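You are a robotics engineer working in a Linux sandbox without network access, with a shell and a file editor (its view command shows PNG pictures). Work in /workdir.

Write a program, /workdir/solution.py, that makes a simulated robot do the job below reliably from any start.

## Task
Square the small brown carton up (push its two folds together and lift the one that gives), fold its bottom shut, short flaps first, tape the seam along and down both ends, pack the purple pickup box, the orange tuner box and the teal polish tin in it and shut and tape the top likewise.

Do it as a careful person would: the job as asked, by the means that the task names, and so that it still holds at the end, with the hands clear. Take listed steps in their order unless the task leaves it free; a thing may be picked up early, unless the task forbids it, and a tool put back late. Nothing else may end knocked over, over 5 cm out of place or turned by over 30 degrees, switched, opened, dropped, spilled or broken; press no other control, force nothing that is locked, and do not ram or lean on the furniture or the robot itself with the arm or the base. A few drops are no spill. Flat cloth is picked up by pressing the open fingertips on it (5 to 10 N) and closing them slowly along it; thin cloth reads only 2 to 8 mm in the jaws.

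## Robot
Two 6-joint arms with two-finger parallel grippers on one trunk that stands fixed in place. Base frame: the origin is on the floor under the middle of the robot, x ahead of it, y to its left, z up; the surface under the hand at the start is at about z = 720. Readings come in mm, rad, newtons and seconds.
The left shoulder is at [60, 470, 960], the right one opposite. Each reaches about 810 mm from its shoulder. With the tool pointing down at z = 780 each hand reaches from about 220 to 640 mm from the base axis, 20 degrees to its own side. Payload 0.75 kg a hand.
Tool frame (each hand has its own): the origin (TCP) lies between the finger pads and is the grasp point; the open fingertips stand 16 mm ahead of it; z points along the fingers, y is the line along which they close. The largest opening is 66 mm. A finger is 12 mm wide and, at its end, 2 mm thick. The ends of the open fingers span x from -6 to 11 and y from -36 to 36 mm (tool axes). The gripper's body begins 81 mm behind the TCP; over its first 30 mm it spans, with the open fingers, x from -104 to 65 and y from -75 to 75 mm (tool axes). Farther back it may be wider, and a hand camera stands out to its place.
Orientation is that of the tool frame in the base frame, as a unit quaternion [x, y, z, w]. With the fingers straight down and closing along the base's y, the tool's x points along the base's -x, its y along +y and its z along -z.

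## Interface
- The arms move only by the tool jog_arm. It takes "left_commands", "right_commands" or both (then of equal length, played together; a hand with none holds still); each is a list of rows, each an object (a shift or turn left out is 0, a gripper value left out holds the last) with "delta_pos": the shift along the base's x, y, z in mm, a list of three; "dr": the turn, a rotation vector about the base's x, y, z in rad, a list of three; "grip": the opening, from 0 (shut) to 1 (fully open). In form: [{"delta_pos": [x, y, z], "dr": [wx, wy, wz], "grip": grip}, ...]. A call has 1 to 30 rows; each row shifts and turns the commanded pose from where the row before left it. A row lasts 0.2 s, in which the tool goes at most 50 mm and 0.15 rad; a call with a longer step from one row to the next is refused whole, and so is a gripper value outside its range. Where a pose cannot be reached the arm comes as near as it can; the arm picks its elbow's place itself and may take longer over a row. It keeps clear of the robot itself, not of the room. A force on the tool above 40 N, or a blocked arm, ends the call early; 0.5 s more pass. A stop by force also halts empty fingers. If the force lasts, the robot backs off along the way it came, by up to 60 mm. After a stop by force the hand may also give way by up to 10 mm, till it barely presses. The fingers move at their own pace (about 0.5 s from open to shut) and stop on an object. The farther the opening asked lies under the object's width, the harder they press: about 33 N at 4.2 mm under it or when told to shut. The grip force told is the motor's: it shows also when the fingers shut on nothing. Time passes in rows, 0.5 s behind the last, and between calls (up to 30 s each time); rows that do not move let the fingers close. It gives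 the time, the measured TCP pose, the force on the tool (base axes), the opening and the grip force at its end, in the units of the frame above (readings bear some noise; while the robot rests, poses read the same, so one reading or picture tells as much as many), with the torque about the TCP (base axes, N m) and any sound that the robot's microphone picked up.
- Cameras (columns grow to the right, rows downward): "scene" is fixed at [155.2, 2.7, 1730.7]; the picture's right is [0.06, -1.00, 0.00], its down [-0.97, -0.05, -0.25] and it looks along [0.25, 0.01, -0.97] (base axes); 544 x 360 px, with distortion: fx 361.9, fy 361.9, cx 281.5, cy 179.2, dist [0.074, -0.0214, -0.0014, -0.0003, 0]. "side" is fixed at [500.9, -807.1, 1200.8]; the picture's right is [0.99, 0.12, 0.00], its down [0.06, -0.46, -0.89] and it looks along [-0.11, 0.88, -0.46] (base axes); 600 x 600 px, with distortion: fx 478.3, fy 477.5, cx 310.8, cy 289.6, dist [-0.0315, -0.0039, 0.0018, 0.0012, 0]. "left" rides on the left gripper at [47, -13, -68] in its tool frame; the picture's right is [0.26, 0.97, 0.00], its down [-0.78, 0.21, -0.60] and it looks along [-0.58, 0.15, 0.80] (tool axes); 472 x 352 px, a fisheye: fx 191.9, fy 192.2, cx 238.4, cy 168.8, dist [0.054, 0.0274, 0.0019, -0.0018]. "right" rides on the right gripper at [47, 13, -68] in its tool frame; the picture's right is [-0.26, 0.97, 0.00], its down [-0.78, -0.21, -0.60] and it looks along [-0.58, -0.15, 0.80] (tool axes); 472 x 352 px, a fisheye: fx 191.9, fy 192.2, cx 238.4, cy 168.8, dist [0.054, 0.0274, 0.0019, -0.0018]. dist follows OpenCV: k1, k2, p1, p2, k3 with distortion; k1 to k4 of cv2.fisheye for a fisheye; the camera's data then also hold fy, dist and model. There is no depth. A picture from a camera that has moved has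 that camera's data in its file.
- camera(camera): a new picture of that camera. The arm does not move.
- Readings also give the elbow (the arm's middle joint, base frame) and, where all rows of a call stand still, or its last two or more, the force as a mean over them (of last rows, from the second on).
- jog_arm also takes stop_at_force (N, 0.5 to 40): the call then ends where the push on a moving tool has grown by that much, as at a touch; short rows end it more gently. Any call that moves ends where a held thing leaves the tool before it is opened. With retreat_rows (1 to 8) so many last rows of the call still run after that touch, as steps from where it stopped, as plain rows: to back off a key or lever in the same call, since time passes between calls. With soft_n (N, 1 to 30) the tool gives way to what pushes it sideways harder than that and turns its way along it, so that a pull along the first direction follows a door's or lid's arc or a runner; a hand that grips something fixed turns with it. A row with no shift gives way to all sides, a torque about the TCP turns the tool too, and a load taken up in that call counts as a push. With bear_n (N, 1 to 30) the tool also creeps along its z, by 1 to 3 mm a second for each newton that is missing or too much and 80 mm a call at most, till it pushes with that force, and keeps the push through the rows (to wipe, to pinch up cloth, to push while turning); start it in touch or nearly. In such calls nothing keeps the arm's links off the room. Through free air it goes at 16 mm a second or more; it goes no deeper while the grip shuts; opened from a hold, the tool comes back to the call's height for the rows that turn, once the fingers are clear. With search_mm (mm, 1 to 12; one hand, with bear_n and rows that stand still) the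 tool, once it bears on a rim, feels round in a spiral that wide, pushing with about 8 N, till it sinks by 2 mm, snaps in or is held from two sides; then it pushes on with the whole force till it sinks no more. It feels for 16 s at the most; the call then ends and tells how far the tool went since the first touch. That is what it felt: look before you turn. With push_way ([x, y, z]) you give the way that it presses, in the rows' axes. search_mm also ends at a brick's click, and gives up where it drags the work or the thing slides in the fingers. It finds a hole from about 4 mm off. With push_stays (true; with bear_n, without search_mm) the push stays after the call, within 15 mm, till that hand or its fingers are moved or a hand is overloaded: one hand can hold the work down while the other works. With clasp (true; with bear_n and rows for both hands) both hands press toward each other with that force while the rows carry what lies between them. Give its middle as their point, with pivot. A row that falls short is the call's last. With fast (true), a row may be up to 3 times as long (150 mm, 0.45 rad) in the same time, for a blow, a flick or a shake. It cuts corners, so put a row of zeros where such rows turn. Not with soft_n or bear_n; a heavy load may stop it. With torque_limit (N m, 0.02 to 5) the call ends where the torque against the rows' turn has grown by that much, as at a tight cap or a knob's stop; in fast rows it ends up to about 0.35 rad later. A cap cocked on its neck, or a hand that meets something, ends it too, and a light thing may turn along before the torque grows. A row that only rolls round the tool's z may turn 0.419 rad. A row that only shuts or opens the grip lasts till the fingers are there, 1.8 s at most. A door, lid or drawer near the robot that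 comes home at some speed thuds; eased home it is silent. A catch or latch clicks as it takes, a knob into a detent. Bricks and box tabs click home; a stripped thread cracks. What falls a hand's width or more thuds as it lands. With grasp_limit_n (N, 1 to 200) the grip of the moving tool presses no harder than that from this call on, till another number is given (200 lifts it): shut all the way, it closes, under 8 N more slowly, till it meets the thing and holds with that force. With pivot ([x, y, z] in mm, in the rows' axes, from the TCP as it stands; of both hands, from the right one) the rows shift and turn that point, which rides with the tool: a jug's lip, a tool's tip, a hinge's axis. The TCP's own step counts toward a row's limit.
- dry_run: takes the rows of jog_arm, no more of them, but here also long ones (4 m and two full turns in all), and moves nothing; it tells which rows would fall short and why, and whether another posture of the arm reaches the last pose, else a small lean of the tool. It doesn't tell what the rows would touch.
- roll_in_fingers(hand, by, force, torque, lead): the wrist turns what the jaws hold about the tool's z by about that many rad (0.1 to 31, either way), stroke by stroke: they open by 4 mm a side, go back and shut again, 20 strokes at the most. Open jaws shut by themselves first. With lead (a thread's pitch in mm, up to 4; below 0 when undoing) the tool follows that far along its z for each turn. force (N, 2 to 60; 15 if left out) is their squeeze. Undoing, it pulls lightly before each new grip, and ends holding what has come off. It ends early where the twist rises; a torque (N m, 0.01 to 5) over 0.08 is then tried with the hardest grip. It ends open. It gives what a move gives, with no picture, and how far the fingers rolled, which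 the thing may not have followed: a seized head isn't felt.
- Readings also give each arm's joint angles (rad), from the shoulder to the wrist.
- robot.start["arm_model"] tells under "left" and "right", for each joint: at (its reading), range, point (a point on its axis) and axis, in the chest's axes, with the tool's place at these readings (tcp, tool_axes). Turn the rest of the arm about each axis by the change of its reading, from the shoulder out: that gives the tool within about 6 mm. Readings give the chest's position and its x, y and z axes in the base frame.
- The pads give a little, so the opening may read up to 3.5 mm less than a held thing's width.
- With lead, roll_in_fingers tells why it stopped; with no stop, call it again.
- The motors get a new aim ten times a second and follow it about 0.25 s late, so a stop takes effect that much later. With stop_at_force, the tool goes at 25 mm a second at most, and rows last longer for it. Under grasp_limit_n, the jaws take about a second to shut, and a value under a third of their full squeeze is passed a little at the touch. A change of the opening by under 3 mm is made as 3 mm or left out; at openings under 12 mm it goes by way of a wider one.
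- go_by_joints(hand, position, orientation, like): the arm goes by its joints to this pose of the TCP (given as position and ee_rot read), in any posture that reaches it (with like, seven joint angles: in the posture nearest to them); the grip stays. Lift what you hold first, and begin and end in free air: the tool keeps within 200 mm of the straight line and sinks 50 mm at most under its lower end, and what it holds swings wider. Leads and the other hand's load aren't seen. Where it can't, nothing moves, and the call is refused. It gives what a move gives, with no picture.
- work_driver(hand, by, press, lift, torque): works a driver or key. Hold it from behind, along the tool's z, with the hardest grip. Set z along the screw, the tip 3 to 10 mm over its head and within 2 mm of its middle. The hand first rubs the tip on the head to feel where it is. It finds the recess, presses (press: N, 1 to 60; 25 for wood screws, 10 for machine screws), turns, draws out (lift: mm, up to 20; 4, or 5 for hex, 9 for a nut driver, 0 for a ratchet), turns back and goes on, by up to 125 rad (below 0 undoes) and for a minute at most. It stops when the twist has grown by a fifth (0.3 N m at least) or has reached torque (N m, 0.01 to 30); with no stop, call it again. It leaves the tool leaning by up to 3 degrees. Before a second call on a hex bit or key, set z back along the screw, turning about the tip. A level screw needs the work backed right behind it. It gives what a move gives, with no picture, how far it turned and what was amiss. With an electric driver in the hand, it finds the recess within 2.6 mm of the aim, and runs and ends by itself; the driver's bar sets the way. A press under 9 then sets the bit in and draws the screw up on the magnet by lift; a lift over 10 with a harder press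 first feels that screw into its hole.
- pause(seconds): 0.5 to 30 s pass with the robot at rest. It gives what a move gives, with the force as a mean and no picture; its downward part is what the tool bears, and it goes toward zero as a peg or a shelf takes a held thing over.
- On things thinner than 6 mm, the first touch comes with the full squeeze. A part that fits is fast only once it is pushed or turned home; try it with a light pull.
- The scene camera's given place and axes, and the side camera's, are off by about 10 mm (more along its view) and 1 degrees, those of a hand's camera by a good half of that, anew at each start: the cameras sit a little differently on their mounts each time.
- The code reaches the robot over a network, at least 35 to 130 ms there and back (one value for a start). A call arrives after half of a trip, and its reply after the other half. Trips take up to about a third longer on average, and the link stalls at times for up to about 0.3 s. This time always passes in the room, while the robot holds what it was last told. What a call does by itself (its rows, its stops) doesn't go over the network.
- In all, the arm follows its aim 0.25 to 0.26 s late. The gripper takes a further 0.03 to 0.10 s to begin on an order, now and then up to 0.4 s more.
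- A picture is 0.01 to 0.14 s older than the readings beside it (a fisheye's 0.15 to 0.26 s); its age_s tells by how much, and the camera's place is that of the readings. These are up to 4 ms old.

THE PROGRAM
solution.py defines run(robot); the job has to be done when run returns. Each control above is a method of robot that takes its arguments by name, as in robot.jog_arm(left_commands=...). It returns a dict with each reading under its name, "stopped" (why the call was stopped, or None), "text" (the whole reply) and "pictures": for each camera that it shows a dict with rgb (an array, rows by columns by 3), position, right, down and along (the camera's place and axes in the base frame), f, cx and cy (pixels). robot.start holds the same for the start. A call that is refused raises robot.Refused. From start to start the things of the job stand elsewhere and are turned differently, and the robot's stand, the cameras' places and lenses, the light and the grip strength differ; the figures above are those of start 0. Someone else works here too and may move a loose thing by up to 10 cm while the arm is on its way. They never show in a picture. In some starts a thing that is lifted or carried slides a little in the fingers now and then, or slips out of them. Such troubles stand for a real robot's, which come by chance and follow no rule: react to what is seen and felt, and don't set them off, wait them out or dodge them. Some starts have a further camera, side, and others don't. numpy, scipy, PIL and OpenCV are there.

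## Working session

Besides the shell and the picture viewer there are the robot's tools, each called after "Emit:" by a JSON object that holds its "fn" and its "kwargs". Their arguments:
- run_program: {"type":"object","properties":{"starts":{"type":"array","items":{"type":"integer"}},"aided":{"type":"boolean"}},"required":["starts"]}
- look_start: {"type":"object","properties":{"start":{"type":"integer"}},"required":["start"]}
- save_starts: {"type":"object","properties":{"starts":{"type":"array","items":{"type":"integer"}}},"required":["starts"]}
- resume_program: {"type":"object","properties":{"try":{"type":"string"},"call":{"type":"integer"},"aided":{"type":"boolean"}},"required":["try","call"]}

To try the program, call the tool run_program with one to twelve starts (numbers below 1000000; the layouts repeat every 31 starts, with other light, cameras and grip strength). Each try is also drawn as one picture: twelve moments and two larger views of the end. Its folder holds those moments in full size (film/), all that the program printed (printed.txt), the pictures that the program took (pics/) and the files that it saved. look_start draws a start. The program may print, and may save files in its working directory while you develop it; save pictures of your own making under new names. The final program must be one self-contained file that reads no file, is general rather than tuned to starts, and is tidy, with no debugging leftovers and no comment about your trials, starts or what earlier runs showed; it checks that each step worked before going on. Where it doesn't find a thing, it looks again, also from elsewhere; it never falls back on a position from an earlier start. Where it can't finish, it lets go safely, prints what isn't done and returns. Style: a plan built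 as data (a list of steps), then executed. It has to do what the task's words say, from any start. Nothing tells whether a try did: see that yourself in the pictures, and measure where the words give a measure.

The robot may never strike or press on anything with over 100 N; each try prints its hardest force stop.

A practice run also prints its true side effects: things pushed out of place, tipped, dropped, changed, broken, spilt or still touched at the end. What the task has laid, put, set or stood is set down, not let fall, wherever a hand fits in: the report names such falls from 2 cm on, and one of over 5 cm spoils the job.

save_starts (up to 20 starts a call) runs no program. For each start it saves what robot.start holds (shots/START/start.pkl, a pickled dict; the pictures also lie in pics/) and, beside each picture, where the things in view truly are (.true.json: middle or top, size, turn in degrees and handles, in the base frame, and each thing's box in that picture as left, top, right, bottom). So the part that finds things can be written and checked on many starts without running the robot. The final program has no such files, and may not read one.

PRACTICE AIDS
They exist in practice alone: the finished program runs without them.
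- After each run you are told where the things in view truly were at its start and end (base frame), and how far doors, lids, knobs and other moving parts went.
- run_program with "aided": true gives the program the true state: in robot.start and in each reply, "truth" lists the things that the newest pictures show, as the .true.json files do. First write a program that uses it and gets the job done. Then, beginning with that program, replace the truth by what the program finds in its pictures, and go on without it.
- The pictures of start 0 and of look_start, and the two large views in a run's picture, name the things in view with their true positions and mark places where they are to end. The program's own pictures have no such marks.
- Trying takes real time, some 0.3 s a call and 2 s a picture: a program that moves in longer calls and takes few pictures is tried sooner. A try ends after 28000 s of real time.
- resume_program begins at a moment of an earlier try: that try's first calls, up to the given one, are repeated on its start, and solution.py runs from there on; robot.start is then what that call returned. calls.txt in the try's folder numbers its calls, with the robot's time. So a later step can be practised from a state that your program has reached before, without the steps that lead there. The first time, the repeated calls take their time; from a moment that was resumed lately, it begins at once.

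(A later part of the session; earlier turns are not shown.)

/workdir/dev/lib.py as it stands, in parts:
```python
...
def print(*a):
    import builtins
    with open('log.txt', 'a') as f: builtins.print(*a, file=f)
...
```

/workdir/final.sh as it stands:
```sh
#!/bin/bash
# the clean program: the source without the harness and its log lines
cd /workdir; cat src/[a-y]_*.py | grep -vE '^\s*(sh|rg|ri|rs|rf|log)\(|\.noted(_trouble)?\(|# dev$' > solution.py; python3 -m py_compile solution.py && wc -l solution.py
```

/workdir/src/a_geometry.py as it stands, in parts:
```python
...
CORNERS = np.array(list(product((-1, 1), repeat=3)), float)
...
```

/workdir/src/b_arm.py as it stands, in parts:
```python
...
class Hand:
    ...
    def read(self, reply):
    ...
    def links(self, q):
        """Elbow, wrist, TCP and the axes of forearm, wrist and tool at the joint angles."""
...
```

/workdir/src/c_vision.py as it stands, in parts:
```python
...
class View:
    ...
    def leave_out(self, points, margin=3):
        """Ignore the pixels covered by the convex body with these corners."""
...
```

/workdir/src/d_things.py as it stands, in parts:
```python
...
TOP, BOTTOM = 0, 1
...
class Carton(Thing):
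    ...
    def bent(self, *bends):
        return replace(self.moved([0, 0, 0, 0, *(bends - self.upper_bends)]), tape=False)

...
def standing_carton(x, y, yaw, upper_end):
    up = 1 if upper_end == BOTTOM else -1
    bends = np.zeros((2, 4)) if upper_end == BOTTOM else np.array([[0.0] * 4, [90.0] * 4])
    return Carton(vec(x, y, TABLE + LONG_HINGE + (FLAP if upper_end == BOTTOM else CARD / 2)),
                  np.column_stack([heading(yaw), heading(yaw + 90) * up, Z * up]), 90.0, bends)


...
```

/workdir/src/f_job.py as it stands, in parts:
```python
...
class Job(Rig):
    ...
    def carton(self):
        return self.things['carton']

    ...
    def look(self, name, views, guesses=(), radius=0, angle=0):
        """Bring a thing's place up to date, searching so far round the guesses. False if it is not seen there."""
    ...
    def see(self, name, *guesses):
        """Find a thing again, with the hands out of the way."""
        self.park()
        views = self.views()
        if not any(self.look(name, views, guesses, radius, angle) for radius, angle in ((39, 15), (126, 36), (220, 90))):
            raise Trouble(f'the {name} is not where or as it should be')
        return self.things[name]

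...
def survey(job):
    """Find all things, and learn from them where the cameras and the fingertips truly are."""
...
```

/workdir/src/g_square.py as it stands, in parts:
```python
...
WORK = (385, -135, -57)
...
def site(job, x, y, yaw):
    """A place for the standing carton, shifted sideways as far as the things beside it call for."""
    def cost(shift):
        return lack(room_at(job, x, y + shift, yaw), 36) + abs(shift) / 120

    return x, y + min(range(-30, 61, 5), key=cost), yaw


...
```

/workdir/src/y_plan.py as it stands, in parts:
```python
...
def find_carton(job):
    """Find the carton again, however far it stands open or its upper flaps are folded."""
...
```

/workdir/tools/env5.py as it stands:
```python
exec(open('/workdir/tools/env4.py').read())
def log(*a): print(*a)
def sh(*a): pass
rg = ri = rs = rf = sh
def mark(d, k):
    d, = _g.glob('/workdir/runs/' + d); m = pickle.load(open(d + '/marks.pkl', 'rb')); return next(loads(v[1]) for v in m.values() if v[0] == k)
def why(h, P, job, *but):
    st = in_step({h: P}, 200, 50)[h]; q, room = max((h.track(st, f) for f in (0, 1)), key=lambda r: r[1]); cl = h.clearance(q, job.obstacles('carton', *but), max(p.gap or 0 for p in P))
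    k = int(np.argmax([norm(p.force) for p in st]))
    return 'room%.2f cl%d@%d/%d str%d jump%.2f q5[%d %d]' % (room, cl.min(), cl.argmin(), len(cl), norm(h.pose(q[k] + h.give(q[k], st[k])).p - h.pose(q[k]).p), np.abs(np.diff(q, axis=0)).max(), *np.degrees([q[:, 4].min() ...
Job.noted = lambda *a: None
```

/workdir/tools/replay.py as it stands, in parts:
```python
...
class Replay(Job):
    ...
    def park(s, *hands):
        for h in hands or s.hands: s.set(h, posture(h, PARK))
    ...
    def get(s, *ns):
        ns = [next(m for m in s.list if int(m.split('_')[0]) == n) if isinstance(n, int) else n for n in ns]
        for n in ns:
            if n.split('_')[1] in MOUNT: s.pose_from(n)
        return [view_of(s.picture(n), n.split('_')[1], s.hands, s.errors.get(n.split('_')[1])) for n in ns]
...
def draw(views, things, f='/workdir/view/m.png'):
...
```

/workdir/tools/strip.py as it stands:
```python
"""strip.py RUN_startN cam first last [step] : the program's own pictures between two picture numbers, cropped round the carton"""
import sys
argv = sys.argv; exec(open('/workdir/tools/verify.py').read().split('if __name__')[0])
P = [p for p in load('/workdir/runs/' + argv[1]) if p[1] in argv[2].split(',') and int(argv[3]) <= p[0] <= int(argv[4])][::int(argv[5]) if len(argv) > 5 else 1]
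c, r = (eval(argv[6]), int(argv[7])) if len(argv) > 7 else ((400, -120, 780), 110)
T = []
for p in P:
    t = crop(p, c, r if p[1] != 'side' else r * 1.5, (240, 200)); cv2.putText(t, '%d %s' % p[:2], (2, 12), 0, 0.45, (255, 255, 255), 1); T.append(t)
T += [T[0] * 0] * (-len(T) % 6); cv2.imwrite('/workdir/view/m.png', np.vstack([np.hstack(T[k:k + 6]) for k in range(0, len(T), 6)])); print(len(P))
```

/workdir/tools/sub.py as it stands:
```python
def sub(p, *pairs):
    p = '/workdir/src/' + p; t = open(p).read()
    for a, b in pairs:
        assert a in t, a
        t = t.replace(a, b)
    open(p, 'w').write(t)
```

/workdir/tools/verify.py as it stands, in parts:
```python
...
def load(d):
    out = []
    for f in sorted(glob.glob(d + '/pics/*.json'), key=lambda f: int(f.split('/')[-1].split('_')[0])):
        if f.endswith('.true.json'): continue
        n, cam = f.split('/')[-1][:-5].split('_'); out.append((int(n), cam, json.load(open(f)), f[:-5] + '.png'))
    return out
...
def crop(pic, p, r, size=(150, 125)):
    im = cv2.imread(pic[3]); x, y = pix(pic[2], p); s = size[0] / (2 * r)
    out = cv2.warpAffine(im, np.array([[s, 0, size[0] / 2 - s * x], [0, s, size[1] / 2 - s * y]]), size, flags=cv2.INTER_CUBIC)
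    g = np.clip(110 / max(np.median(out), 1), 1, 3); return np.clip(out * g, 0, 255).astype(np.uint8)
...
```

View /workdir/view/m.png

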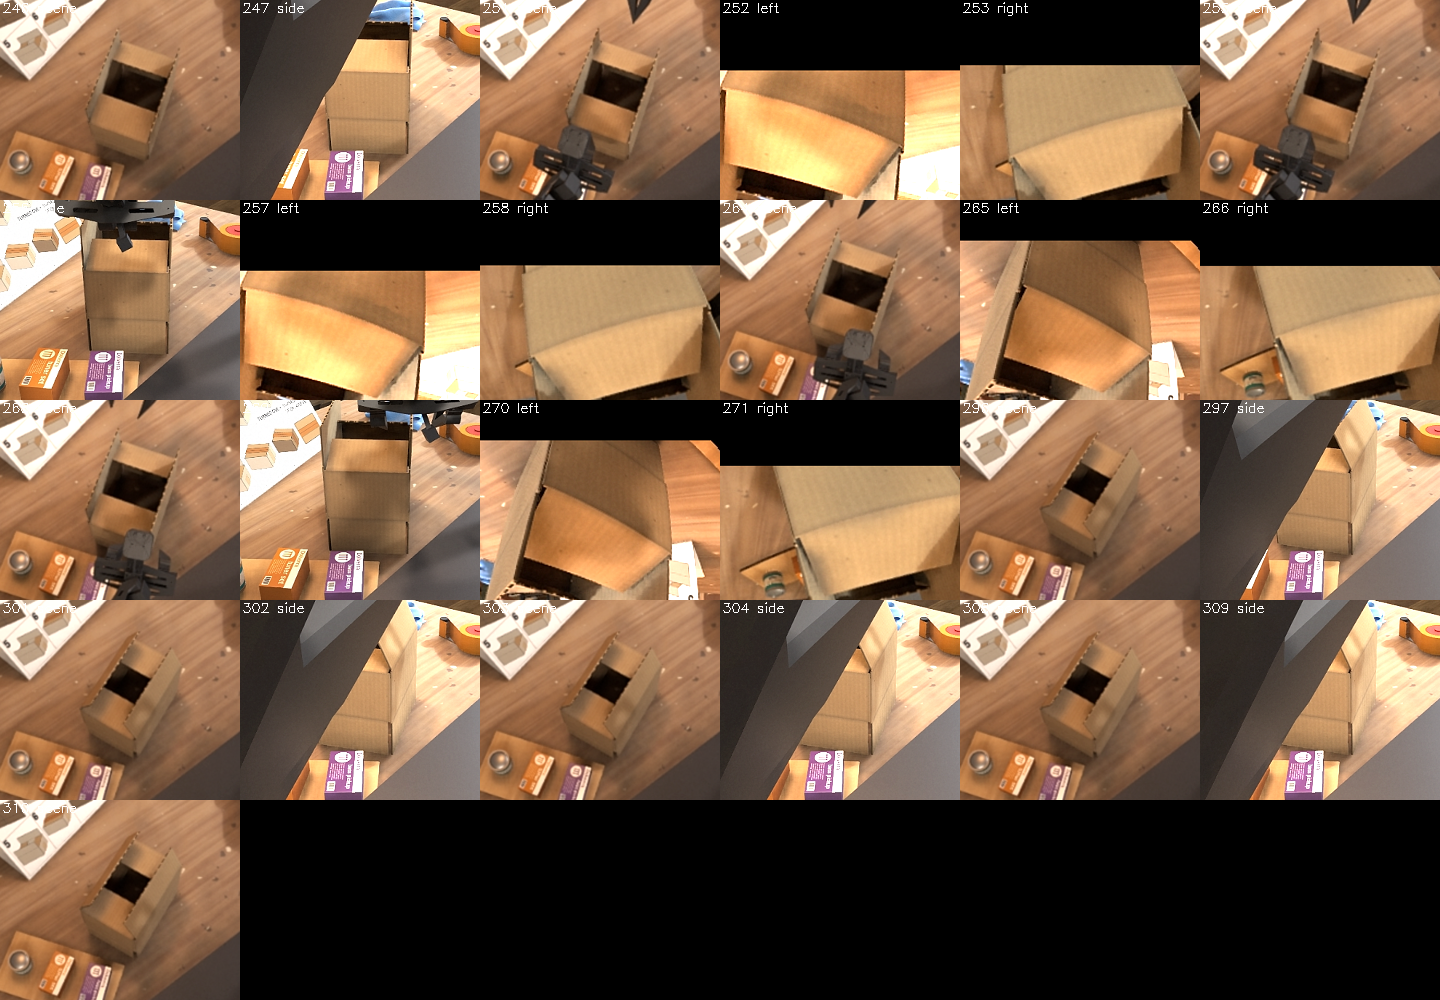

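```bash
cd /workdir; sed -n 1,75p src/f_job.py; sed -n 89,95p src/f_job.py; cat > /tmp/r5.py <<'EOF'
exec(open('/workdir/tools/replay.py').read())
job = Replay('116_start3134'); survey(job)
def q(*ns): job.queue = [next(m for m in job.list if int(m.split('_')[0]) == n) for n in ns]
job.things['carton'] = standing_carton(*site(job, *WORK), BOTTOM).bent(0, 62, 0, 62)
q(246, 247); job.see('carton')
print('close'); job.look('carton', job.get(268, 269, 270, 271))
job.park(); q(296, 297)
try: job.see('carton', *(job.carton.bent(long, short, long, short) for long, short in ((27, 85), (12, 72), (0, 62))))
except Trouble as e: print(e)
for a in (301, 308, 316):
    q(a, a + 1, a + 2 + 2 * (a == 316), a + 3 + 2 * (a == 316))
    try: find_carton(job); print('found')
    except Trouble as e: print(e)
c = job.carton
V = job.get(316, 317); draw(V, [c])
EOF
time python3 /tmp/r5.py 2>&1 | tail -40
```

```text
# ---------------------------------------------------------------------------------------------------------------------
# What is known of the bench, and the moves and looks that all steps share
# ---------------------------------------------------------------------------------------------------------------------
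PARK = (285, 552, 1090, 20, 10, 0)
LOOKOUTS = [(450, 200, 920, -80, 50, 160), (280, -30, 940, 10, 25, -5), (330, 100, 970, -30, 20, 0),
            (420, 220, 920, -125, 35, -35), (270, -30, 930, 20, 50, -130), (260, 290, 920, -80, 30, -25)]


def posture(hand, row):
    """Joint angles for a row of x, y, z, azimuth, tilt and roll of the left hand; mirrored for the right one."""
    x, y, z, toward, tilt, roll = row
    return hand.track([Pose(vec(x, y * hand.side, z), aim(toward * hand.side, tilt, roll * hand.side))], False)[0][0]


def lack(have, ample):
    """A cost that is 0 where there is ample room and 1 where there is none."""
    return max(0.0, 1 - have / ample) ** 2


def strain(hand, poses, boxes):
    """The cost of following the poses past the boxes, and the joint angles to begin with."""
    options, steps = [], in_step({hand: poses}, 200, 50)[hand]
    hardest = int(np.argmax([norm(pose.force) for pose in steps]))
    for flipped in (False, True):
        q, room = hand.track(steps, flipped)
        cost = lack(room, 0.2) + 0.02 * (flipped != (hand.joints[4] < 0))
        if cost < 30:
            stretch = norm(hand.pose(q[hardest] + hand.give(q[hardest], steps[hardest])).p - hand.pose(q[hardest]).p)
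            cost += lack(62 - stretch, 12) + lack(hand.clearance(q, boxes, max(pose.gap or 0 for pose in poses)).min(), 25)
        options.append((cost, q[0]))
    return min(options, key=lambda option: option[0])


def room_for(thing, boxes):
    """How far the thing keeps off the boxes, seen from above."""
    corners = np.array([box.corners() for box in thing.boxes()])[:, BOX_EDGES]
    points = corners[:, :, :1] + (corners[:, :, 1:] - corners[:, :, :1]) * np.linspace(0, 1, 5)[:, None]
    return min(replace(box, size=box.size + Z * 400).distance(points).min() for box in boxes)


def descend(cost, values, steps):
    """Values near the given ones at which the cost is low, by trying ever shorter steps along each of them."""
    values = np.array(values, float)
    best = cost(values)
    for size in (1, 0.5, 0.25):
        for _ in range(6):
            tries = [values + step * size for step in np.concatenate([np.diag(steps), -np.diag(steps)])]
            costs = [cost(attempt) for attempt in tries]
            if min(costs) >= best:
                break
            best, values = min(costs), tries[int(np.argmin(costs))]
    return best, values


def minimise(cost, *ranges):
    """The least cost and its values, from the best few points of a grid."""
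    starts = sorted(product(*ranges), key=cost)[:3]
    return min((descend(cost, start, [(r[1] - r[0]) / 2 for r in ranges]) for start in starts), key=lambda found: found[0])


class Job(Rig):
    def __init__(self, robot):
        super().__init__(robot)
        self.errors = {name: np.zeros(6) for name in ('scene', 'side') if name in robot.start['pictures']}
        self.things, self.leaflet, self.calibrated = {}, [], False
        self.gun_home, self.gun_left, self.gun_astray = None, None, False
        self.work, self.creased, self.doubted, self.packed = None, set(), [], {}

    @property
    def carton(self):
        return self.things['carton']

    def resting(self, *but):
    def go(self, hand, joints, gap=JAWS):
        """Go through free air to the joint angles, round the carton rather than between its flaps."""
        hulls = [thing.hull() for thing in self.resting() if isinstance(thing, Carton)]
        self.swing(hand, joints, self.obstacles() + hulls, gap)

    def park(self, *hands):
        """Take the hands out of the way. A move by the joints sets their commanded pose anew, if touches have shifted it."""
  look carton m0.73 n106 sc79 [ 353. -245.  726.] -89 [0. 0. 0. 0.] 2 False
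  look board m0.77 n71 sc57 [349. 105. 724.] 125
  look purple box m0.73 n36 sc27 [271.  52. 749.] 127
  look orange box m0.70 n32 sc23 [347. 106. 752.] 121
  look tin m0.54 n41 sc16 [425. 159. 754.] 0
  look carton m0.63 n242 sc125 [ 374. -245.  726.] -88 [0. 0. 0. 0.] 2 False
  look board m0.64 n150 sc73 [364. 106. 724.] 126
  look purple box m0.74 n101 sc70 [287.  50. 749.] 129
  look orange box m0.44 n80 sc15 [363. 107. 752.] 122
  look tin m0.58 n57 sc25 [439. 161. 754.] 0
  look gun m0.75 n265 sc191 [ 358. -553.  749.] 22
  look carton m0.55 n296 sc111 [ 387. -140.  840.] -55 [ 1. 65.  1. 62.] 89 False
close
  look carton m0.61 n525 sc275 [ 388. -139.  840.] -55 [-0. 63.  1. 63.] 89 False
  look carton m0.36 n315 sc19 [ 398. -141.  840.] -67 [28. 88. 26. 81.] 90 False
  look carton m0.36 n315 sc19 [ 398. -141.  840.] -67 [28. 88. 26. 81.] 90 False
  look carton m0.35 n314 sc12 [ 398. -141.  840.] -67 [28. 87. 26. 81.] 90 False
the carton is not where or as it should be
  look carton m0.36 n314 sc12 [ 398. -141.  840.] -67 [25. 87. 23. 81.] 90 False
  look carton m0.31 n228 sc-8 [ 397. -141.  840.] -67 [90. 90. 90. 90.] 90 True
  look carton m0.31 n228 sc-8 [ 397. -141.  840.] -67 [90. 90. 90. 90.] 90 True
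  look carton m0.31 n228 sc-12 [ 397. -141.  840.] -67 [90. 90. 90. 90.] 90 True
the carton is not where or as it should be
  look carton m0.30 n228 sc-14 [ 397. -141.  840.] -67 [90. 90. 90. 90.] 90 True
  look carton m0.32 n228 sc-2 [ 397. -141.  840.] -67 [90. 90. 90. 90.] 90 True
  look carton m0.32 n228 sc-2 [ 397. -141.  840.] -67 [90. 90. 90. 90.] 90 True
  look carton m0.32 n228 sc-5 [ 397. -141.  840.] -67 [90. 90. 90. 90.] 90 True
the carton is not where or as it should be
  look carton m0.47 n313 sc83 [ 398. -141.  840.] -68 [26. 88. 27. 81.] 90 False
found
real	3m36.565s
user	3m37.671s
sys	0m0.198s
```

View /workdir/view/m.png

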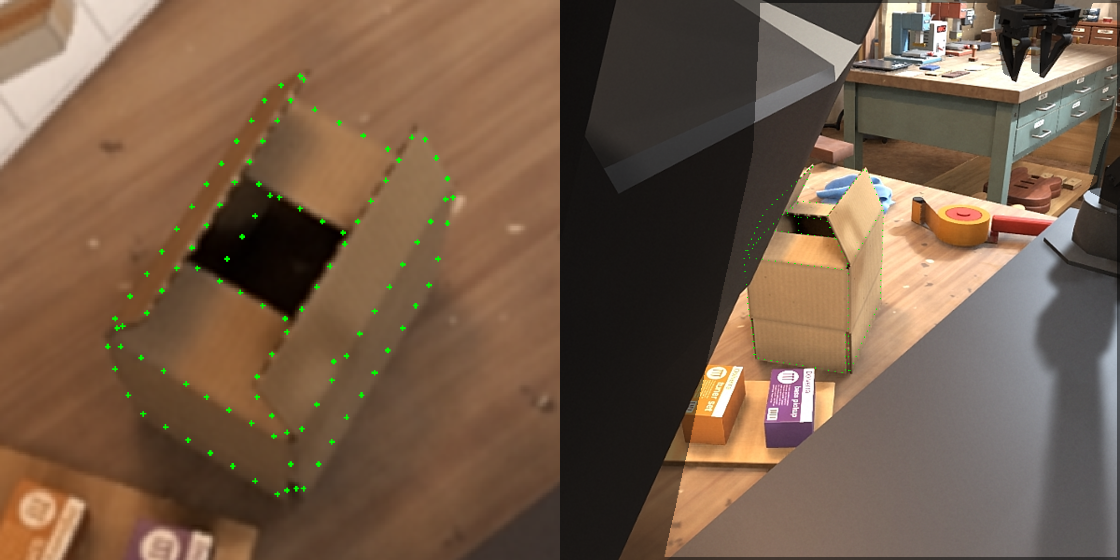

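```bash
cd /workdir; cat > /tmp/r6.py <<'EOF'
exec(open('/workdir/tools/replay.py').read())
job = Replay('116_start3134'); survey(job)
c = standing_carton(388, -139, -55, BOTTOM)
G = [c.bent(long, short, long, short) for long, short in ((27, 85), (12, 72), (0, 62))]
for a in (296, 301, 308):
    job.park(); V = job.get(a, a + 1)
    print('scene only'); job.look('carton', V[:1], G, 39, 15)
    for half in (46, 56):
        v = V[1]; h = job.left
        elbow, wrist, tcp, forearm, _, tool = h.links(h.joints); cube = CORNERS @ forearm.T * half
        for p, q in ((h.shoulder, elbow), (elbow, wrist)): v.leave_out(np.concatenate([p + cube, q + cube]), 2)
        print('wider', half); job.look('carton', V, G, 39, 15)
print(V[1].camera.place, elbow, wrist)
EOF
time python3 /tmp/r6.py 2>&1 | tail -19
```

```text
scene only
  look carton m0.42 n112 sc29 [ 398. -142.  840.] -67 [28. 90. 26. 80.] 90 False
wider 46
  look carton m0.44 n216 sc58 [ 398. -141.  840.] -67 [27. 89. 24. 81.] 90 False
wider 56
  look carton m0.44 n139 sc39 [ 398. -142.  840.] -67 [28. 90. 26. 80.] 90 False
scene only
  look carton m0.44 n112 sc32 [ 399. -142.  840.] -68 [28. 90. 27. 78.] 90 False
wider 46
  look carton m0.43 n215 sc45 [ 399. -141.  840.] -67 [24. 88. 27. 80.] 91 False
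wider 56
  look carton m0.46 n138 sc43 [ 398. -142.  840.] -67 [28. 90. 27. 78.] 90 False
scene only
  look carton m0.45 n112 sc31 [ 399. -142.  840.] -68 [27. 89. 26. 77.] 90 False
wider 46
  look carton m0.40 n212 sc36 [ 399. -141.  840.] -67 [26. 89. 26. 82.] 91 False
wider 56
  look carton m0.44 n139 sc39 [ 398. -142.  840.] -67 [28. 89. 27. 79.] 90 False
[-110.5  454.3 1237.3] [ -27.5  438.1 1251.4] [ 252.4  540.1 1286.8]
real	0m26.159s
user	0m28.808s
sys	0m0.242s
```

```bash
cd /workdir; python3 - <<'EOF'
import sys; sys.argv=['x']
exec(open('/workdir/tools/verify.py').read().split("if __name__")[0])
P = {p[0]: p for p in load('/workdir/runs/116_start3145') if p[0]}
C = np.array([388, -148, 790]); u = np.array([np.cos(np.radians(-49)), np.sin(np.radians(-49)), 0])
S = (300, 250)
r1 = [crop(P[619], C + (0,0,90), 66, S), crop(P[621], C + (0,0,70) - u*108, 80, S), crop(P[622], C + (0,0,70) + u*108, 80, S), crop(P[855], (418,-195,780), 66, S)]
r2 = [crop(P[1142], C + (0,0,20), 66, S), crop(P[1144], C - u*108, 80, S), crop(P[1145], C + u*108, 80, S), crop(P[869], (397,-135,780), 66, S)]
Q = {p[0]: p for p in load('/workdir/runs/116_start3139') if p[0]}
r3 = [crop(Q[k], C + (0,0,20), 66, S) for k in (766, 787, 811, 960)]
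cv2.imwrite('/workdir/view/v2.png', np.vstack([np.hstack(r) for r in (r1, r2, r3)]))
EOF
```

```text
(no output)
```

View /workdir/view/v2.png

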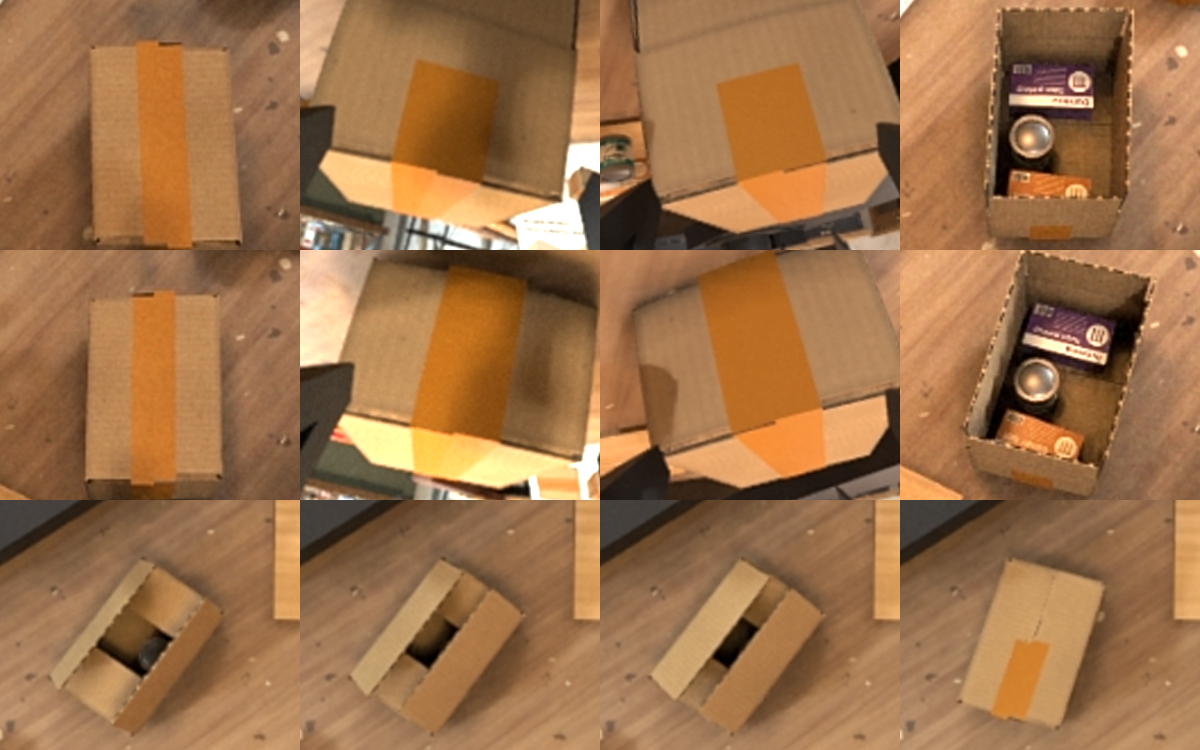

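```bash
cd /workdir; python3 - <<'EOF'
exec(open('/workdir/tools/sub.py').read())
sub('f_job.py', ("""        \"\"\"Find a thing again, with the hands out of the way.\"\"\"
        self.park()
        views = self.views()
        if not any(self.look(name, views, guesses, radius, angle) for radius, angle in ((39, 15), (126, 36), (220, 90))):
""", """        \"\"\"Find a thing again, with the hands out of the way; at last from above alone, as an arm may block the side view.\"\"\"
        self.park()
        views = self.views()
        searches = product(range(len(views), 0, -1), ((39, 15), (126, 36), (220, 90)))
        if not any(self.look(name, views[:count], guesses, *span) for count, span in searches):
"""))
EOF
grep -n "except Trouble" -B6 -A3 src/*.py | grep -n "see(" ; sed -n 1,200p src/g_square.py; sed -n 85,135p runs/116_start3137/calls.txt | tr '\n' ';'; python3 tools/strip.py 116_start3137 scene,side,left,right 90 145
```

```text
# ---------------------------------------------------------------------------------------------------------------------
# Squaring the carton up and standing it on end
# ---------------------------------------------------------------------------------------------------------------------
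WORK = (385, -135, -57)
PUSH, DIP = 18, 48
SHEARS = (86, 80, 92, 74, 68, 55, 30, 2)

# Stages of opening the carton: the angle between its walls, and the push of the folds toward each other.
OPENING = [(8, PUSH), (14, PUSH), (20, 15), (30, 10), (38, 7),
           *((angle, 5) for angle in range(45, 121, 5)), (125, 6), (131, 7)]


def squeezing(fold, way, angle, widest, push):
    """Both hands at the folds of the lying carton, which stands open by the angle and has been open by the widest."""
    share, rise = np.interp(widest, (40, 100), (0, 1)), 0.75 * max(0, angle - 90)
    hinge = at_height(fold, TABLE) + way * (LONG + 45 * share)
    hang = Z * np.interp(angle, (45, 70), (0, 10))
    near = hinge + hang / 2 - LONG * (way * cosd(rise) - Z * sind(rise))
    far = hinge + hang + Z * 2 + SHORT * (way * cosd(angle - rise) + Z * sind(angle - rise))
    force = unit(far - near) * push
    backstop = aim(azimuth(way), np.interp(widest, (40, 75, 125), (18, 40, 44)))
    lifter = aim(azimuth(-way), np.interp(angle, (45, 90, 125), (24, 56, 66)))
    return (Pose.touching(near - way * 12 + Z * min(4, 20 * share), backstop, TIP_LOW, 40,
                          force * 0.75 - Z * 14 * (widest <= 40 and push > 0)),
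            Pose.touching(far, lifter, TIP_HIGH, 40, -force))


def opening_paths(job, carton):
    way = carton.axes[:, 0]
    fold = carton.at(-1, -1) - way * 9
    first = squeezing(fold, way, carton.shear, carton.shear, 0)
    stages = [squeezing(fold, way, angle, angle, push) for angle, push in ((2, PUSH), (40, 7), (75, 5), (100, 5), (131, 7))]
    return job.both([(first[0] + Z * 60, first[1] + (way * 18 + Z * 60)), *stages, squeezing(fold, way, 60, 131, 0)])


def raising(job, carton):
    """The right hand's way to a pinch on the lying carton's short bottom flap, and on with it till it stands."""
    out, goal = carton.axes[:, 2], standing_carton(*job.work, BOTTOM).moved([0, 0, 180])
    x, z = out * sind(DIP) - carton.slant * cosd(DIP), -out * cosd(DIP) - carton.slant * sind(DIP)
    point = carton.hinge(RIGHT, BOTTOM)[0] + out * (FLAP - 22) - carton.slant * 12
    pinch = Pose(point, np.column_stack([x, np.cross(z, x), z]), 40)
    whole = turn_between(carton.axes, goal.axes)
    stages = [replace(carton, middle=carton.middle + Z * 60)] + [
        replace(carton, middle=at_height(carton.middle + (goal.middle - carton.middle) * share, TABLE + 185),
                axes=rotation(whole * share) @ carton.axes) for share in np.linspace(0, 1, 7)[1:]]
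    return [pinch + (Z * 40 - z * 66), pinch.back(60), pinch] + [carton.holding(pinch, stage) for stage in [*stages, goal]]


def opening_effort(job, carton):
    tube = carton.moved([*carton.axes[:2, 0] * 36, 0]).sheared(82)
    others = job.obstacles('carton')
    return (job.effort(opening_paths(job, carton), 'carton') + job.effort({job.right: raising(job, tube)}, 'carton') / 2
            + lack(room_for(carton, others), 25) + lack(room_for(tube, [PLATE, *others]), 25))


def sliding(job, carton, goal):
    """The cost and the flat carton's places on its way to the goal: straight, or in a bow round what is in the way."""
    def bowed(bow):
        places = [carton.moved([way[0] * share ** bow, way[1] * share ** (1 / bow), whole * share])
                  for share in np.linspace(0, 1, 5)]
        return lack(min(room_for(place, job.obstacles('carton')) for place in places[1:-1]), 10) + abs(bow - 1) / 50, places

    way, whole = goal.middle - carton.middle, wrap(goal.yaw - carton.yaw)
    return min(map(bowed, (1, 2, 0.5) if norm(way) > 20 else (1,)), key=lambda option: option[0])


def dragging(job, carton, goal):
    """The cost and the poses of pressing on the flat carton and sliding it to the goal. A turn takes both hands."""
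    def paths(bearing, lean):
        off_axis = bearing - whole / 2 - carton.yaw
        reach = 1 / max(abs(cosd(off_axis)) / 155, abs(sind(off_axis)) / 102)
        spokes = {job.left: (0, reach, lean), job.right: (180, 100, 10)} if abs(whole) > 1 else {job.right: (94, 0, 0)}
        poses = {hand: [] for hand in spokes}
        for place, (hand, (offset, radius, tilt)) in product(places, spokes.items()):
            spoke = bearing + offset + wrap(place.yaw - carton.yaw) - whole / 2
            point = at_height(place.middle + heading(spoke) * radius, TABLE + 9)
            poses[hand].append(Pose.touching(point, aim(spoke + 180, tilt), TIP_LOW, JAWS, -Z * (8 if radius else 13)))
        poses = {hand: [replace(path[0] + Z * 50, force=(0, 0, 0)), *path] for hand, path in poses.items()}
        return crowding + job.effort(poses, 'carton') + abs(bearing - 116) / 200 + (lean - 12) / 60, poses

    whole, (crowding, places) = wrap(goal.yaw - carton.yaw), sliding(job, carton, goal)
    options = product((116, 102, 88), (12, 26)) if abs(whole) > 1 else [(116, 12)]
    return min((paths(*option) for option in options), key=lambda option: option[0])


def drag(job, goal):
    _, paths = dragging(job, job.carton, goal)
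    for hand, path in paths.items():
        job.reach(hand, path, 'carton')
    job.check('carton')
    job.settle({hand: path[0] + -Z * 36 for hand, path in paths.items()})
    for hand, path in paths.items():
        job.feel(hand, path[1])
    job.settle({hand: path[1:] for hand, path in paths.items()}, within=4, speed=45, spin=14)
    sh(job, 'slid to %s %d' % (goal.middle.round(), goal.yaw), *paths)
    job.release(*paths)
    job.shift({hand: Z * 50 for hand in paths})
    job.see('carton', goal)


def with_gun_aside(job, best_place):
    """The least cost of a piece of work and its place, after sliding the gun aside if it is in the way."""
    def cost(by):
        roomier = copy(job)
        roomier.things = {**job.things, 'gun': job.gun_home.moved([0, -by, 0])}
        return best_place(roomier)[0] + by / 100

    best = best_place(job)
    if best[0] > 1:
        least, by = min((cost(by), by) for by in (60, 95))
        if least < best[0]:
            slide_gun(job, job.gun_home.moved([0, -by, 0]))
            return best_place(job)
    return best


def lay_out(job):
    """Slide the flat carton to where both hands have room to square it up."""
    def placed(place, yaw):
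        return job.carton.placed(vec(*place[:2], 0), yaw)

    def turning_effort(place):
        room = min(room_for(placed(place, yaw + needed * share), job.obstacles('carton')) for share in np.linspace(0, 1, 7))
        return dragging(job, placed(place, yaw), placed(place, yaw + stroke))[0] + lack(room, 20) + norm(place - here) / 400

    def best_place(job):
        """A place that also serves when the carton comes to lie a little askew."""
        def effort(values, askew=0):
            return opening_effort(job, placed(values, values[2] + askew))

        _, first = minimise(effort, range(385, 480, 30), range(-240, -90, 35), range(-100, -50, 15))
        return descend(lambda values: effort(values, -4) + effort(values, 4), first, (15, 15, 6))

    if not job.carton.flat:
        return
    _, best = with_gun_aside(job, best_place)
    least = opening_effort(job, placed(best, best[2]))
    log('  best', best, round(least, 2), 'now', round(opening_effort(job, job.carton), 2))
    for slack in np.linspace(0.15, 1, 14):
        here, yaw, needed = job.carton.middle[:2], job.carton.yaw, wrap(best[2] - job.carton.yaw)
        stroke = np.clip(needed, -45, 45)
        if not job.carton.flat or opening_effort(job, job.carton) < least + slack:
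            return
        cost, place = descend(lambda place: opening_effort(job, placed(place, yaw)), best[:2], (16, 16))
        if cost < least + slack - 0.05 or abs(needed) < 3:
            if norm(here - place) < 8:
                return
            drag(job, placed(place, yaw))
        elif needed == stroke and dragging(job, job.carton, placed(best, best[2]))[0] < 0.6:
            drag(job, placed(best, best[2]))
        else:
            cost, hub = minimise(turning_effort, range(300, 440, 40), range(-220, -80, 40))
            drag(job, placed(hub, yaw + stroke * (norm(here - hub) < 16 or turning_effort(here) < cost + 0.3)))
    raise Trouble('the flat carton does not slide as it should')


def square_up(job):
    """Push the two folds together, lift the right one and bend the walls so far over that they stay open."""
    left, right = job.hands
    job.work = site(job, *WORK)
    if job.carton.shear > 62:
        return
    lay_out(job)
    for hand, path in opening_paths(job, job.carton).items():
        job.reach(hand, path, 'carton')
    carton = job.check('carton', left, right)
    way, start = carton.axes[:, 0], 2 if carton.flat else carton.shear
    fold = carton.at(-1, -1) - way * 9
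    backstop, lifter = squeezing(fold, way, start, min(start, 40), 0)
    job.settle({left: backstop + Z * 11, right: lifter + (way * 18 + Z * 9)})
    job.feel(left, backstop)
    if carton.flat:
        job.feel(right, lifter + (way * 18 - Z * 1.6))
        job.move({right: lifter + way * 18}, speed=15)
        sh(job, 'down %s %s' % (left.bias, right.bias), left, right)
        for push in (0.1, 4, 11, PUSH, PUSH):
            job.move(job.both([squeezing(fold, way, 2, 2, push)]), speed=20)
            off = right.at.p - right.goal.p
            sh(job, 'ramp', left, right)
            if left.at.p[2] > left.goal.p[2] + 5 or norm(left.at.p - left.goal.p) > 20:
                raise Trouble('the left fingers have slipped over the fold')
            right.learn(way * (off @ way))
            right.sag = right.sag - Z * np.clip(off[2] / 2, -2, 2)
    stages = [(start, 0)] * (not carton.flat) + [stage for stage in OPENING if stage[0] >= start]
    for part in (stages[:2], stages[2:5], stages[5:]):
        job.move(job.both([squeezing(fold, way, angle, angle, push) for angle, push in part]), speed=40)
        rs(job, 'th%d' % part[-1][0])
        if right.miss @ way < -24:
            raise Trouble('the right fingers have slipped over the fold')
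    job.wait(9)
    job.move(job.both([squeezing(fold, way, angle, 131, max(0, angle - 70) / 18) for angle in range(125, 59, -5)]), speed=50)
    job.shift({left: Z * 6 - way * 10, right: way * 50})
    job.shift({left: Z * 150 - way * 30, right: Z * 60})
    job.things['carton'] = tube = carton.moved([*way[:2] * 36, 0]).sheared(80)
    if job.see('carton', *map(tube.sheared, SHEARS)).shear <= 62:
        raise Trouble('the carton has not opened')


85 203.1 s jog_arm;86 204.1 s jog_arm;87 206.0 s jog_arm;88 207.0 s jog_arm;89 209.0 s jog_arm;90 214.0 s jog_arm;91 215.1 s jog_arm;92 216.1 s jog_arm;93 222.9 s jog_arm;94 224.1 s jog_arm;95 229.1 s jog_arm;96 229.2 s camera;97 229.3 s camera;98 236.1 s jog_arm;99 236.2 s camera;100 236.4 s camera;101 237.5 s jog_arm;102 238.3 s jog_arm;103 239.2 s jog_arm;104 240.2 s jog_arm;105 242.3 s jog_arm;106 245.1 s jog_arm;107 245.9 s jog_arm;108 246.8 s jog_arm;109 248.1 s jog_arm;110 249.1 s jog_arm;111 254.5 s jog_arm;112 255.3 s go_by_joints;113 255.4 s camera;114 255.6 s camera;115 261.9 s jog_arm;116 267.1 s jog_arm;117 268.2 s pause;118 268.3 s camera;119 268.5 s camera;120 268.6 s camera;121 268.7 s camera;122 270.2 s jog_arm;123 271.1 s jog_arm;124 272.1 s jog_arm;125 273.1 s jog_arm;126 275.2 s jog_arm;127 276.2 s jog_arm;128 277.6 s jog_arm;129 278.6 s jog_arm;130 280.6 s jog_arm;131 281.7 s jog_arm;132 283.1 s jog_arm;133 284.5 s jog_arm;134 285.3 s jog_arm;135 286.8 s jog_arm;15
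```

View /workdir/view/m.png

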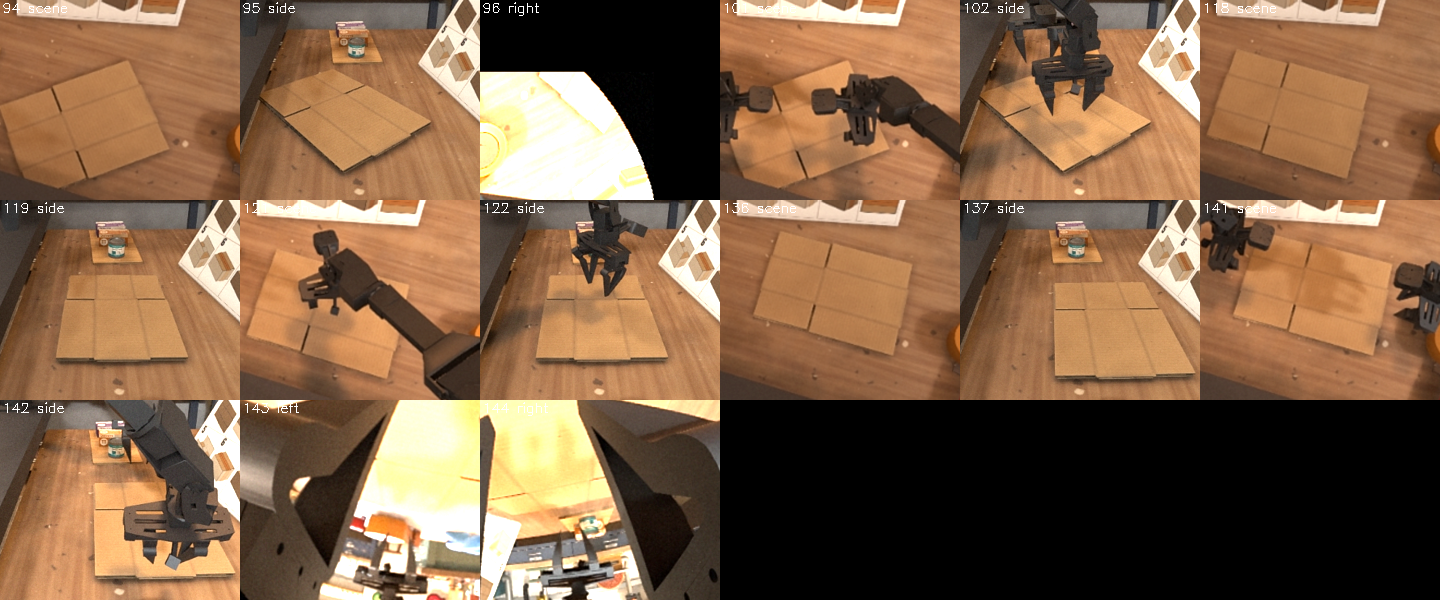

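```bash
cd /workdir; python3 tools/strip.py 116_start3137 scene,side 140 257; sed -n 135,215p runs/116_start3137/calls.txt | tr '\n' ';'
```

```text
18
135 286.8 s jog_arm;136 289.2 s jog_arm;137 293.9 s jog_arm;138 294.7 s jog_arm;139 295.6 s jog_arm;140 298.3 s jog_arm;141 303.3 s jog_arm;142 304.1 s go_by_joints;143 309.9 s jog_arm;144 310.8 s go_by_joints;145 310.9 s camera;146 311.1 s camera;147 330.0 s jog_arm;148 330.1 s camera;149 330.4 s camera;150 331.5 s jog_arm;151 332.3 s jog_arm;152 333.3 s jog_arm;153 334.4 s jog_arm;154 336.6 s jog_arm;155 339.4 s jog_arm;156 340.3 s jog_arm;157 341.5 s jog_arm;158 342.6 s jog_arm;159 347.9 s jog_arm;160 348.1 s camera;161 348.2 s camera;162 354.6 s jog_arm;163 359.8 s jog_arm;164 360.9 s pause;165 361.0 s camera;166 361.2 s camera;167 361.3 s camera;168 361.4 s camera;169 362.8 s jog_arm;170 363.6 s jog_arm;171 364.6 s jog_arm;172 365.6 s jog_arm;173 367.5 s jog_arm;174 368.6 s jog_arm;175 370.6 s jog_arm;176 371.4 s jog_arm;177 373.8 s jog_arm;178 375.2 s jog_arm;179 376.0 s jog_arm;180 378.6 s jog_arm;181 385.2 s jog_arm;182 386.1 s go_by_joints;183 388.7 s jog_arm;184 393.7 s jog_arm;185 393.8 s camera;186 394.0 s camera;187 413.0 s jog_arm;188 418.2 s jog_arm;189 419.3 s pause;190 419.4 s camera;191 419.6 s camera;192 419.7 s camera;193 419.8 s camera;194 421.2 s jog_arm;195 422.0 s jog_arm;196 422.9 s jog_arm;197 423.9 s jog_arm;198 425.8 s jog_arm;199 426.9 s jog_arm;200 428.2 s jog_arm;201 429.0 s jog_arm;202 431.0 s jog_arm;203 432.3 s jog_arm;204 433.7 s jog_arm;205 435.1 s jog_arm;206 435.9 s jog_arm;207 437.4 s jog_arm;208 439.9 s jog_arm;209 446.6 s jog_arm;210 448.4 s jog_arm;211 458.0 s pause;212 464.2 s jog_arm;213 465.3 s jog_arm;214 467.1 s jog_arm;215 471.9 s jog_arm;
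```

View /workdir/view/m.png

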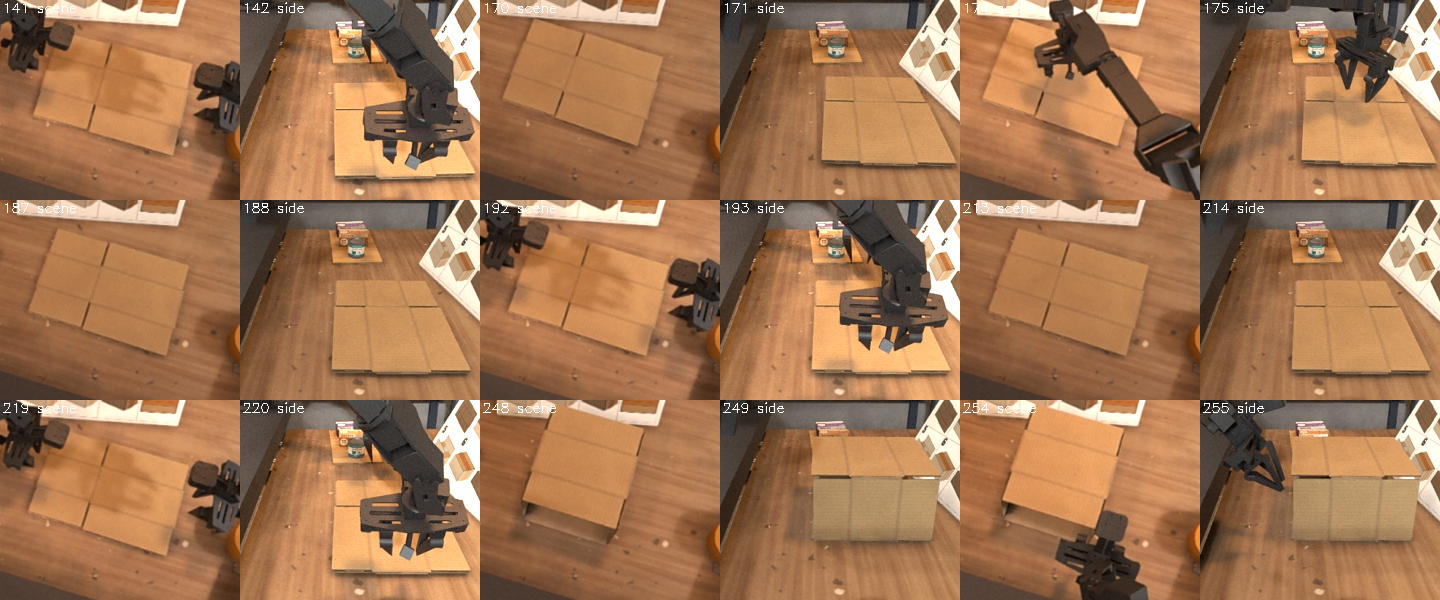

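```bash
cd /workdir; cat > /tmp/r7.py <<'EOF'
exec(open('/workdir/tools/replay.py').read())
job = Replay('116_start3134'); survey(job)
def q(*ns): job.queue = [next(m for m in job.list if int(m.split('_')[0]) == n) for n in ns]
c = standing_carton(388, -139, -55, BOTTOM)
q(296, 297); print('see'); job.see('carton', *(c.bent(long, short, long, short) for long, short in ((27, 85), (12, 72), (0, 62)))); print('ok')
EOF
python3 /tmp/r7.py 2>&1 | tail -7; ./final.sh; cp solution.py sol_117.py; cp -r src bak_src_117; md5sum solution.py; diff sol_115.py solution.py; awk 'length > 125' solution.py | wc -l
```

```text
  look gun m0.75 n265 sc191 [ 358. -553.  749.] 22
see
  look carton m0.37 n314 sc19 [ 398. -141.  840.] -67 [28. 88. 26. 81.] 91 False
  look carton m0.37 n314 sc19 [ 398. -141.  840.] -67 [28. 88. 26. 81.] 91 False
  look carton m0.37 n314 sc20 [ 398. -141.  840.] -67 [28. 88. 26. 81.] 91 False
  look carton m0.42 n112 sc29 [ 398. -142.  840.] -67 [28. 90. 26. 80.] 90 False
ok
2847 solution.py
89caf3cef462ad7678f90f62083519da  solution.py
572c572,574
<         """How much each pixel is of each named colour, from 0 to 1, judged against the table's own colour."""
---
>         """How much each pixel is of each named colour, up to 1, judged against the table's own colour.
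> 
>         Purple and orange count against each other, as the two boxes have the same label."""
580a583
>         glared_purple = above(-y, 0.28, 0.16) * above(r - y, 0.28, 0.16) * above(-r, -0.2, 0.1)
582c585
<                 'purple': above(-y, 0.65, 0.3) * above(r, -0.45, 0.2),
---
>                 'purple': np.maximum(above(-y, 0.65, 0.3) * above(r, -0.45, 0.2), glared_purple),
587a591
>         maps.update(purple=maps['purple'] - maps['orange'], orange=maps['orange'] - maps['purple'])
1441c1445
<         """Find a thing again, with the hands out of the way."""
---
>         """Find a thing again, with the hands out of the way; at last from above alone, as an arm may block the side view."""
1444c1448,1449
<         if not any(self.look(name, views, guesses, radius, angle) for radius, angle in ((39, 15), (126, 36), (220, 90))):
---
>         searches = product(range(len(views), 0, -1), ((39, 15), (126, 36), (220, 90)))
>         if not any(self.look(name, views[:count], guesses, *span) for count, span in searches):
0
```

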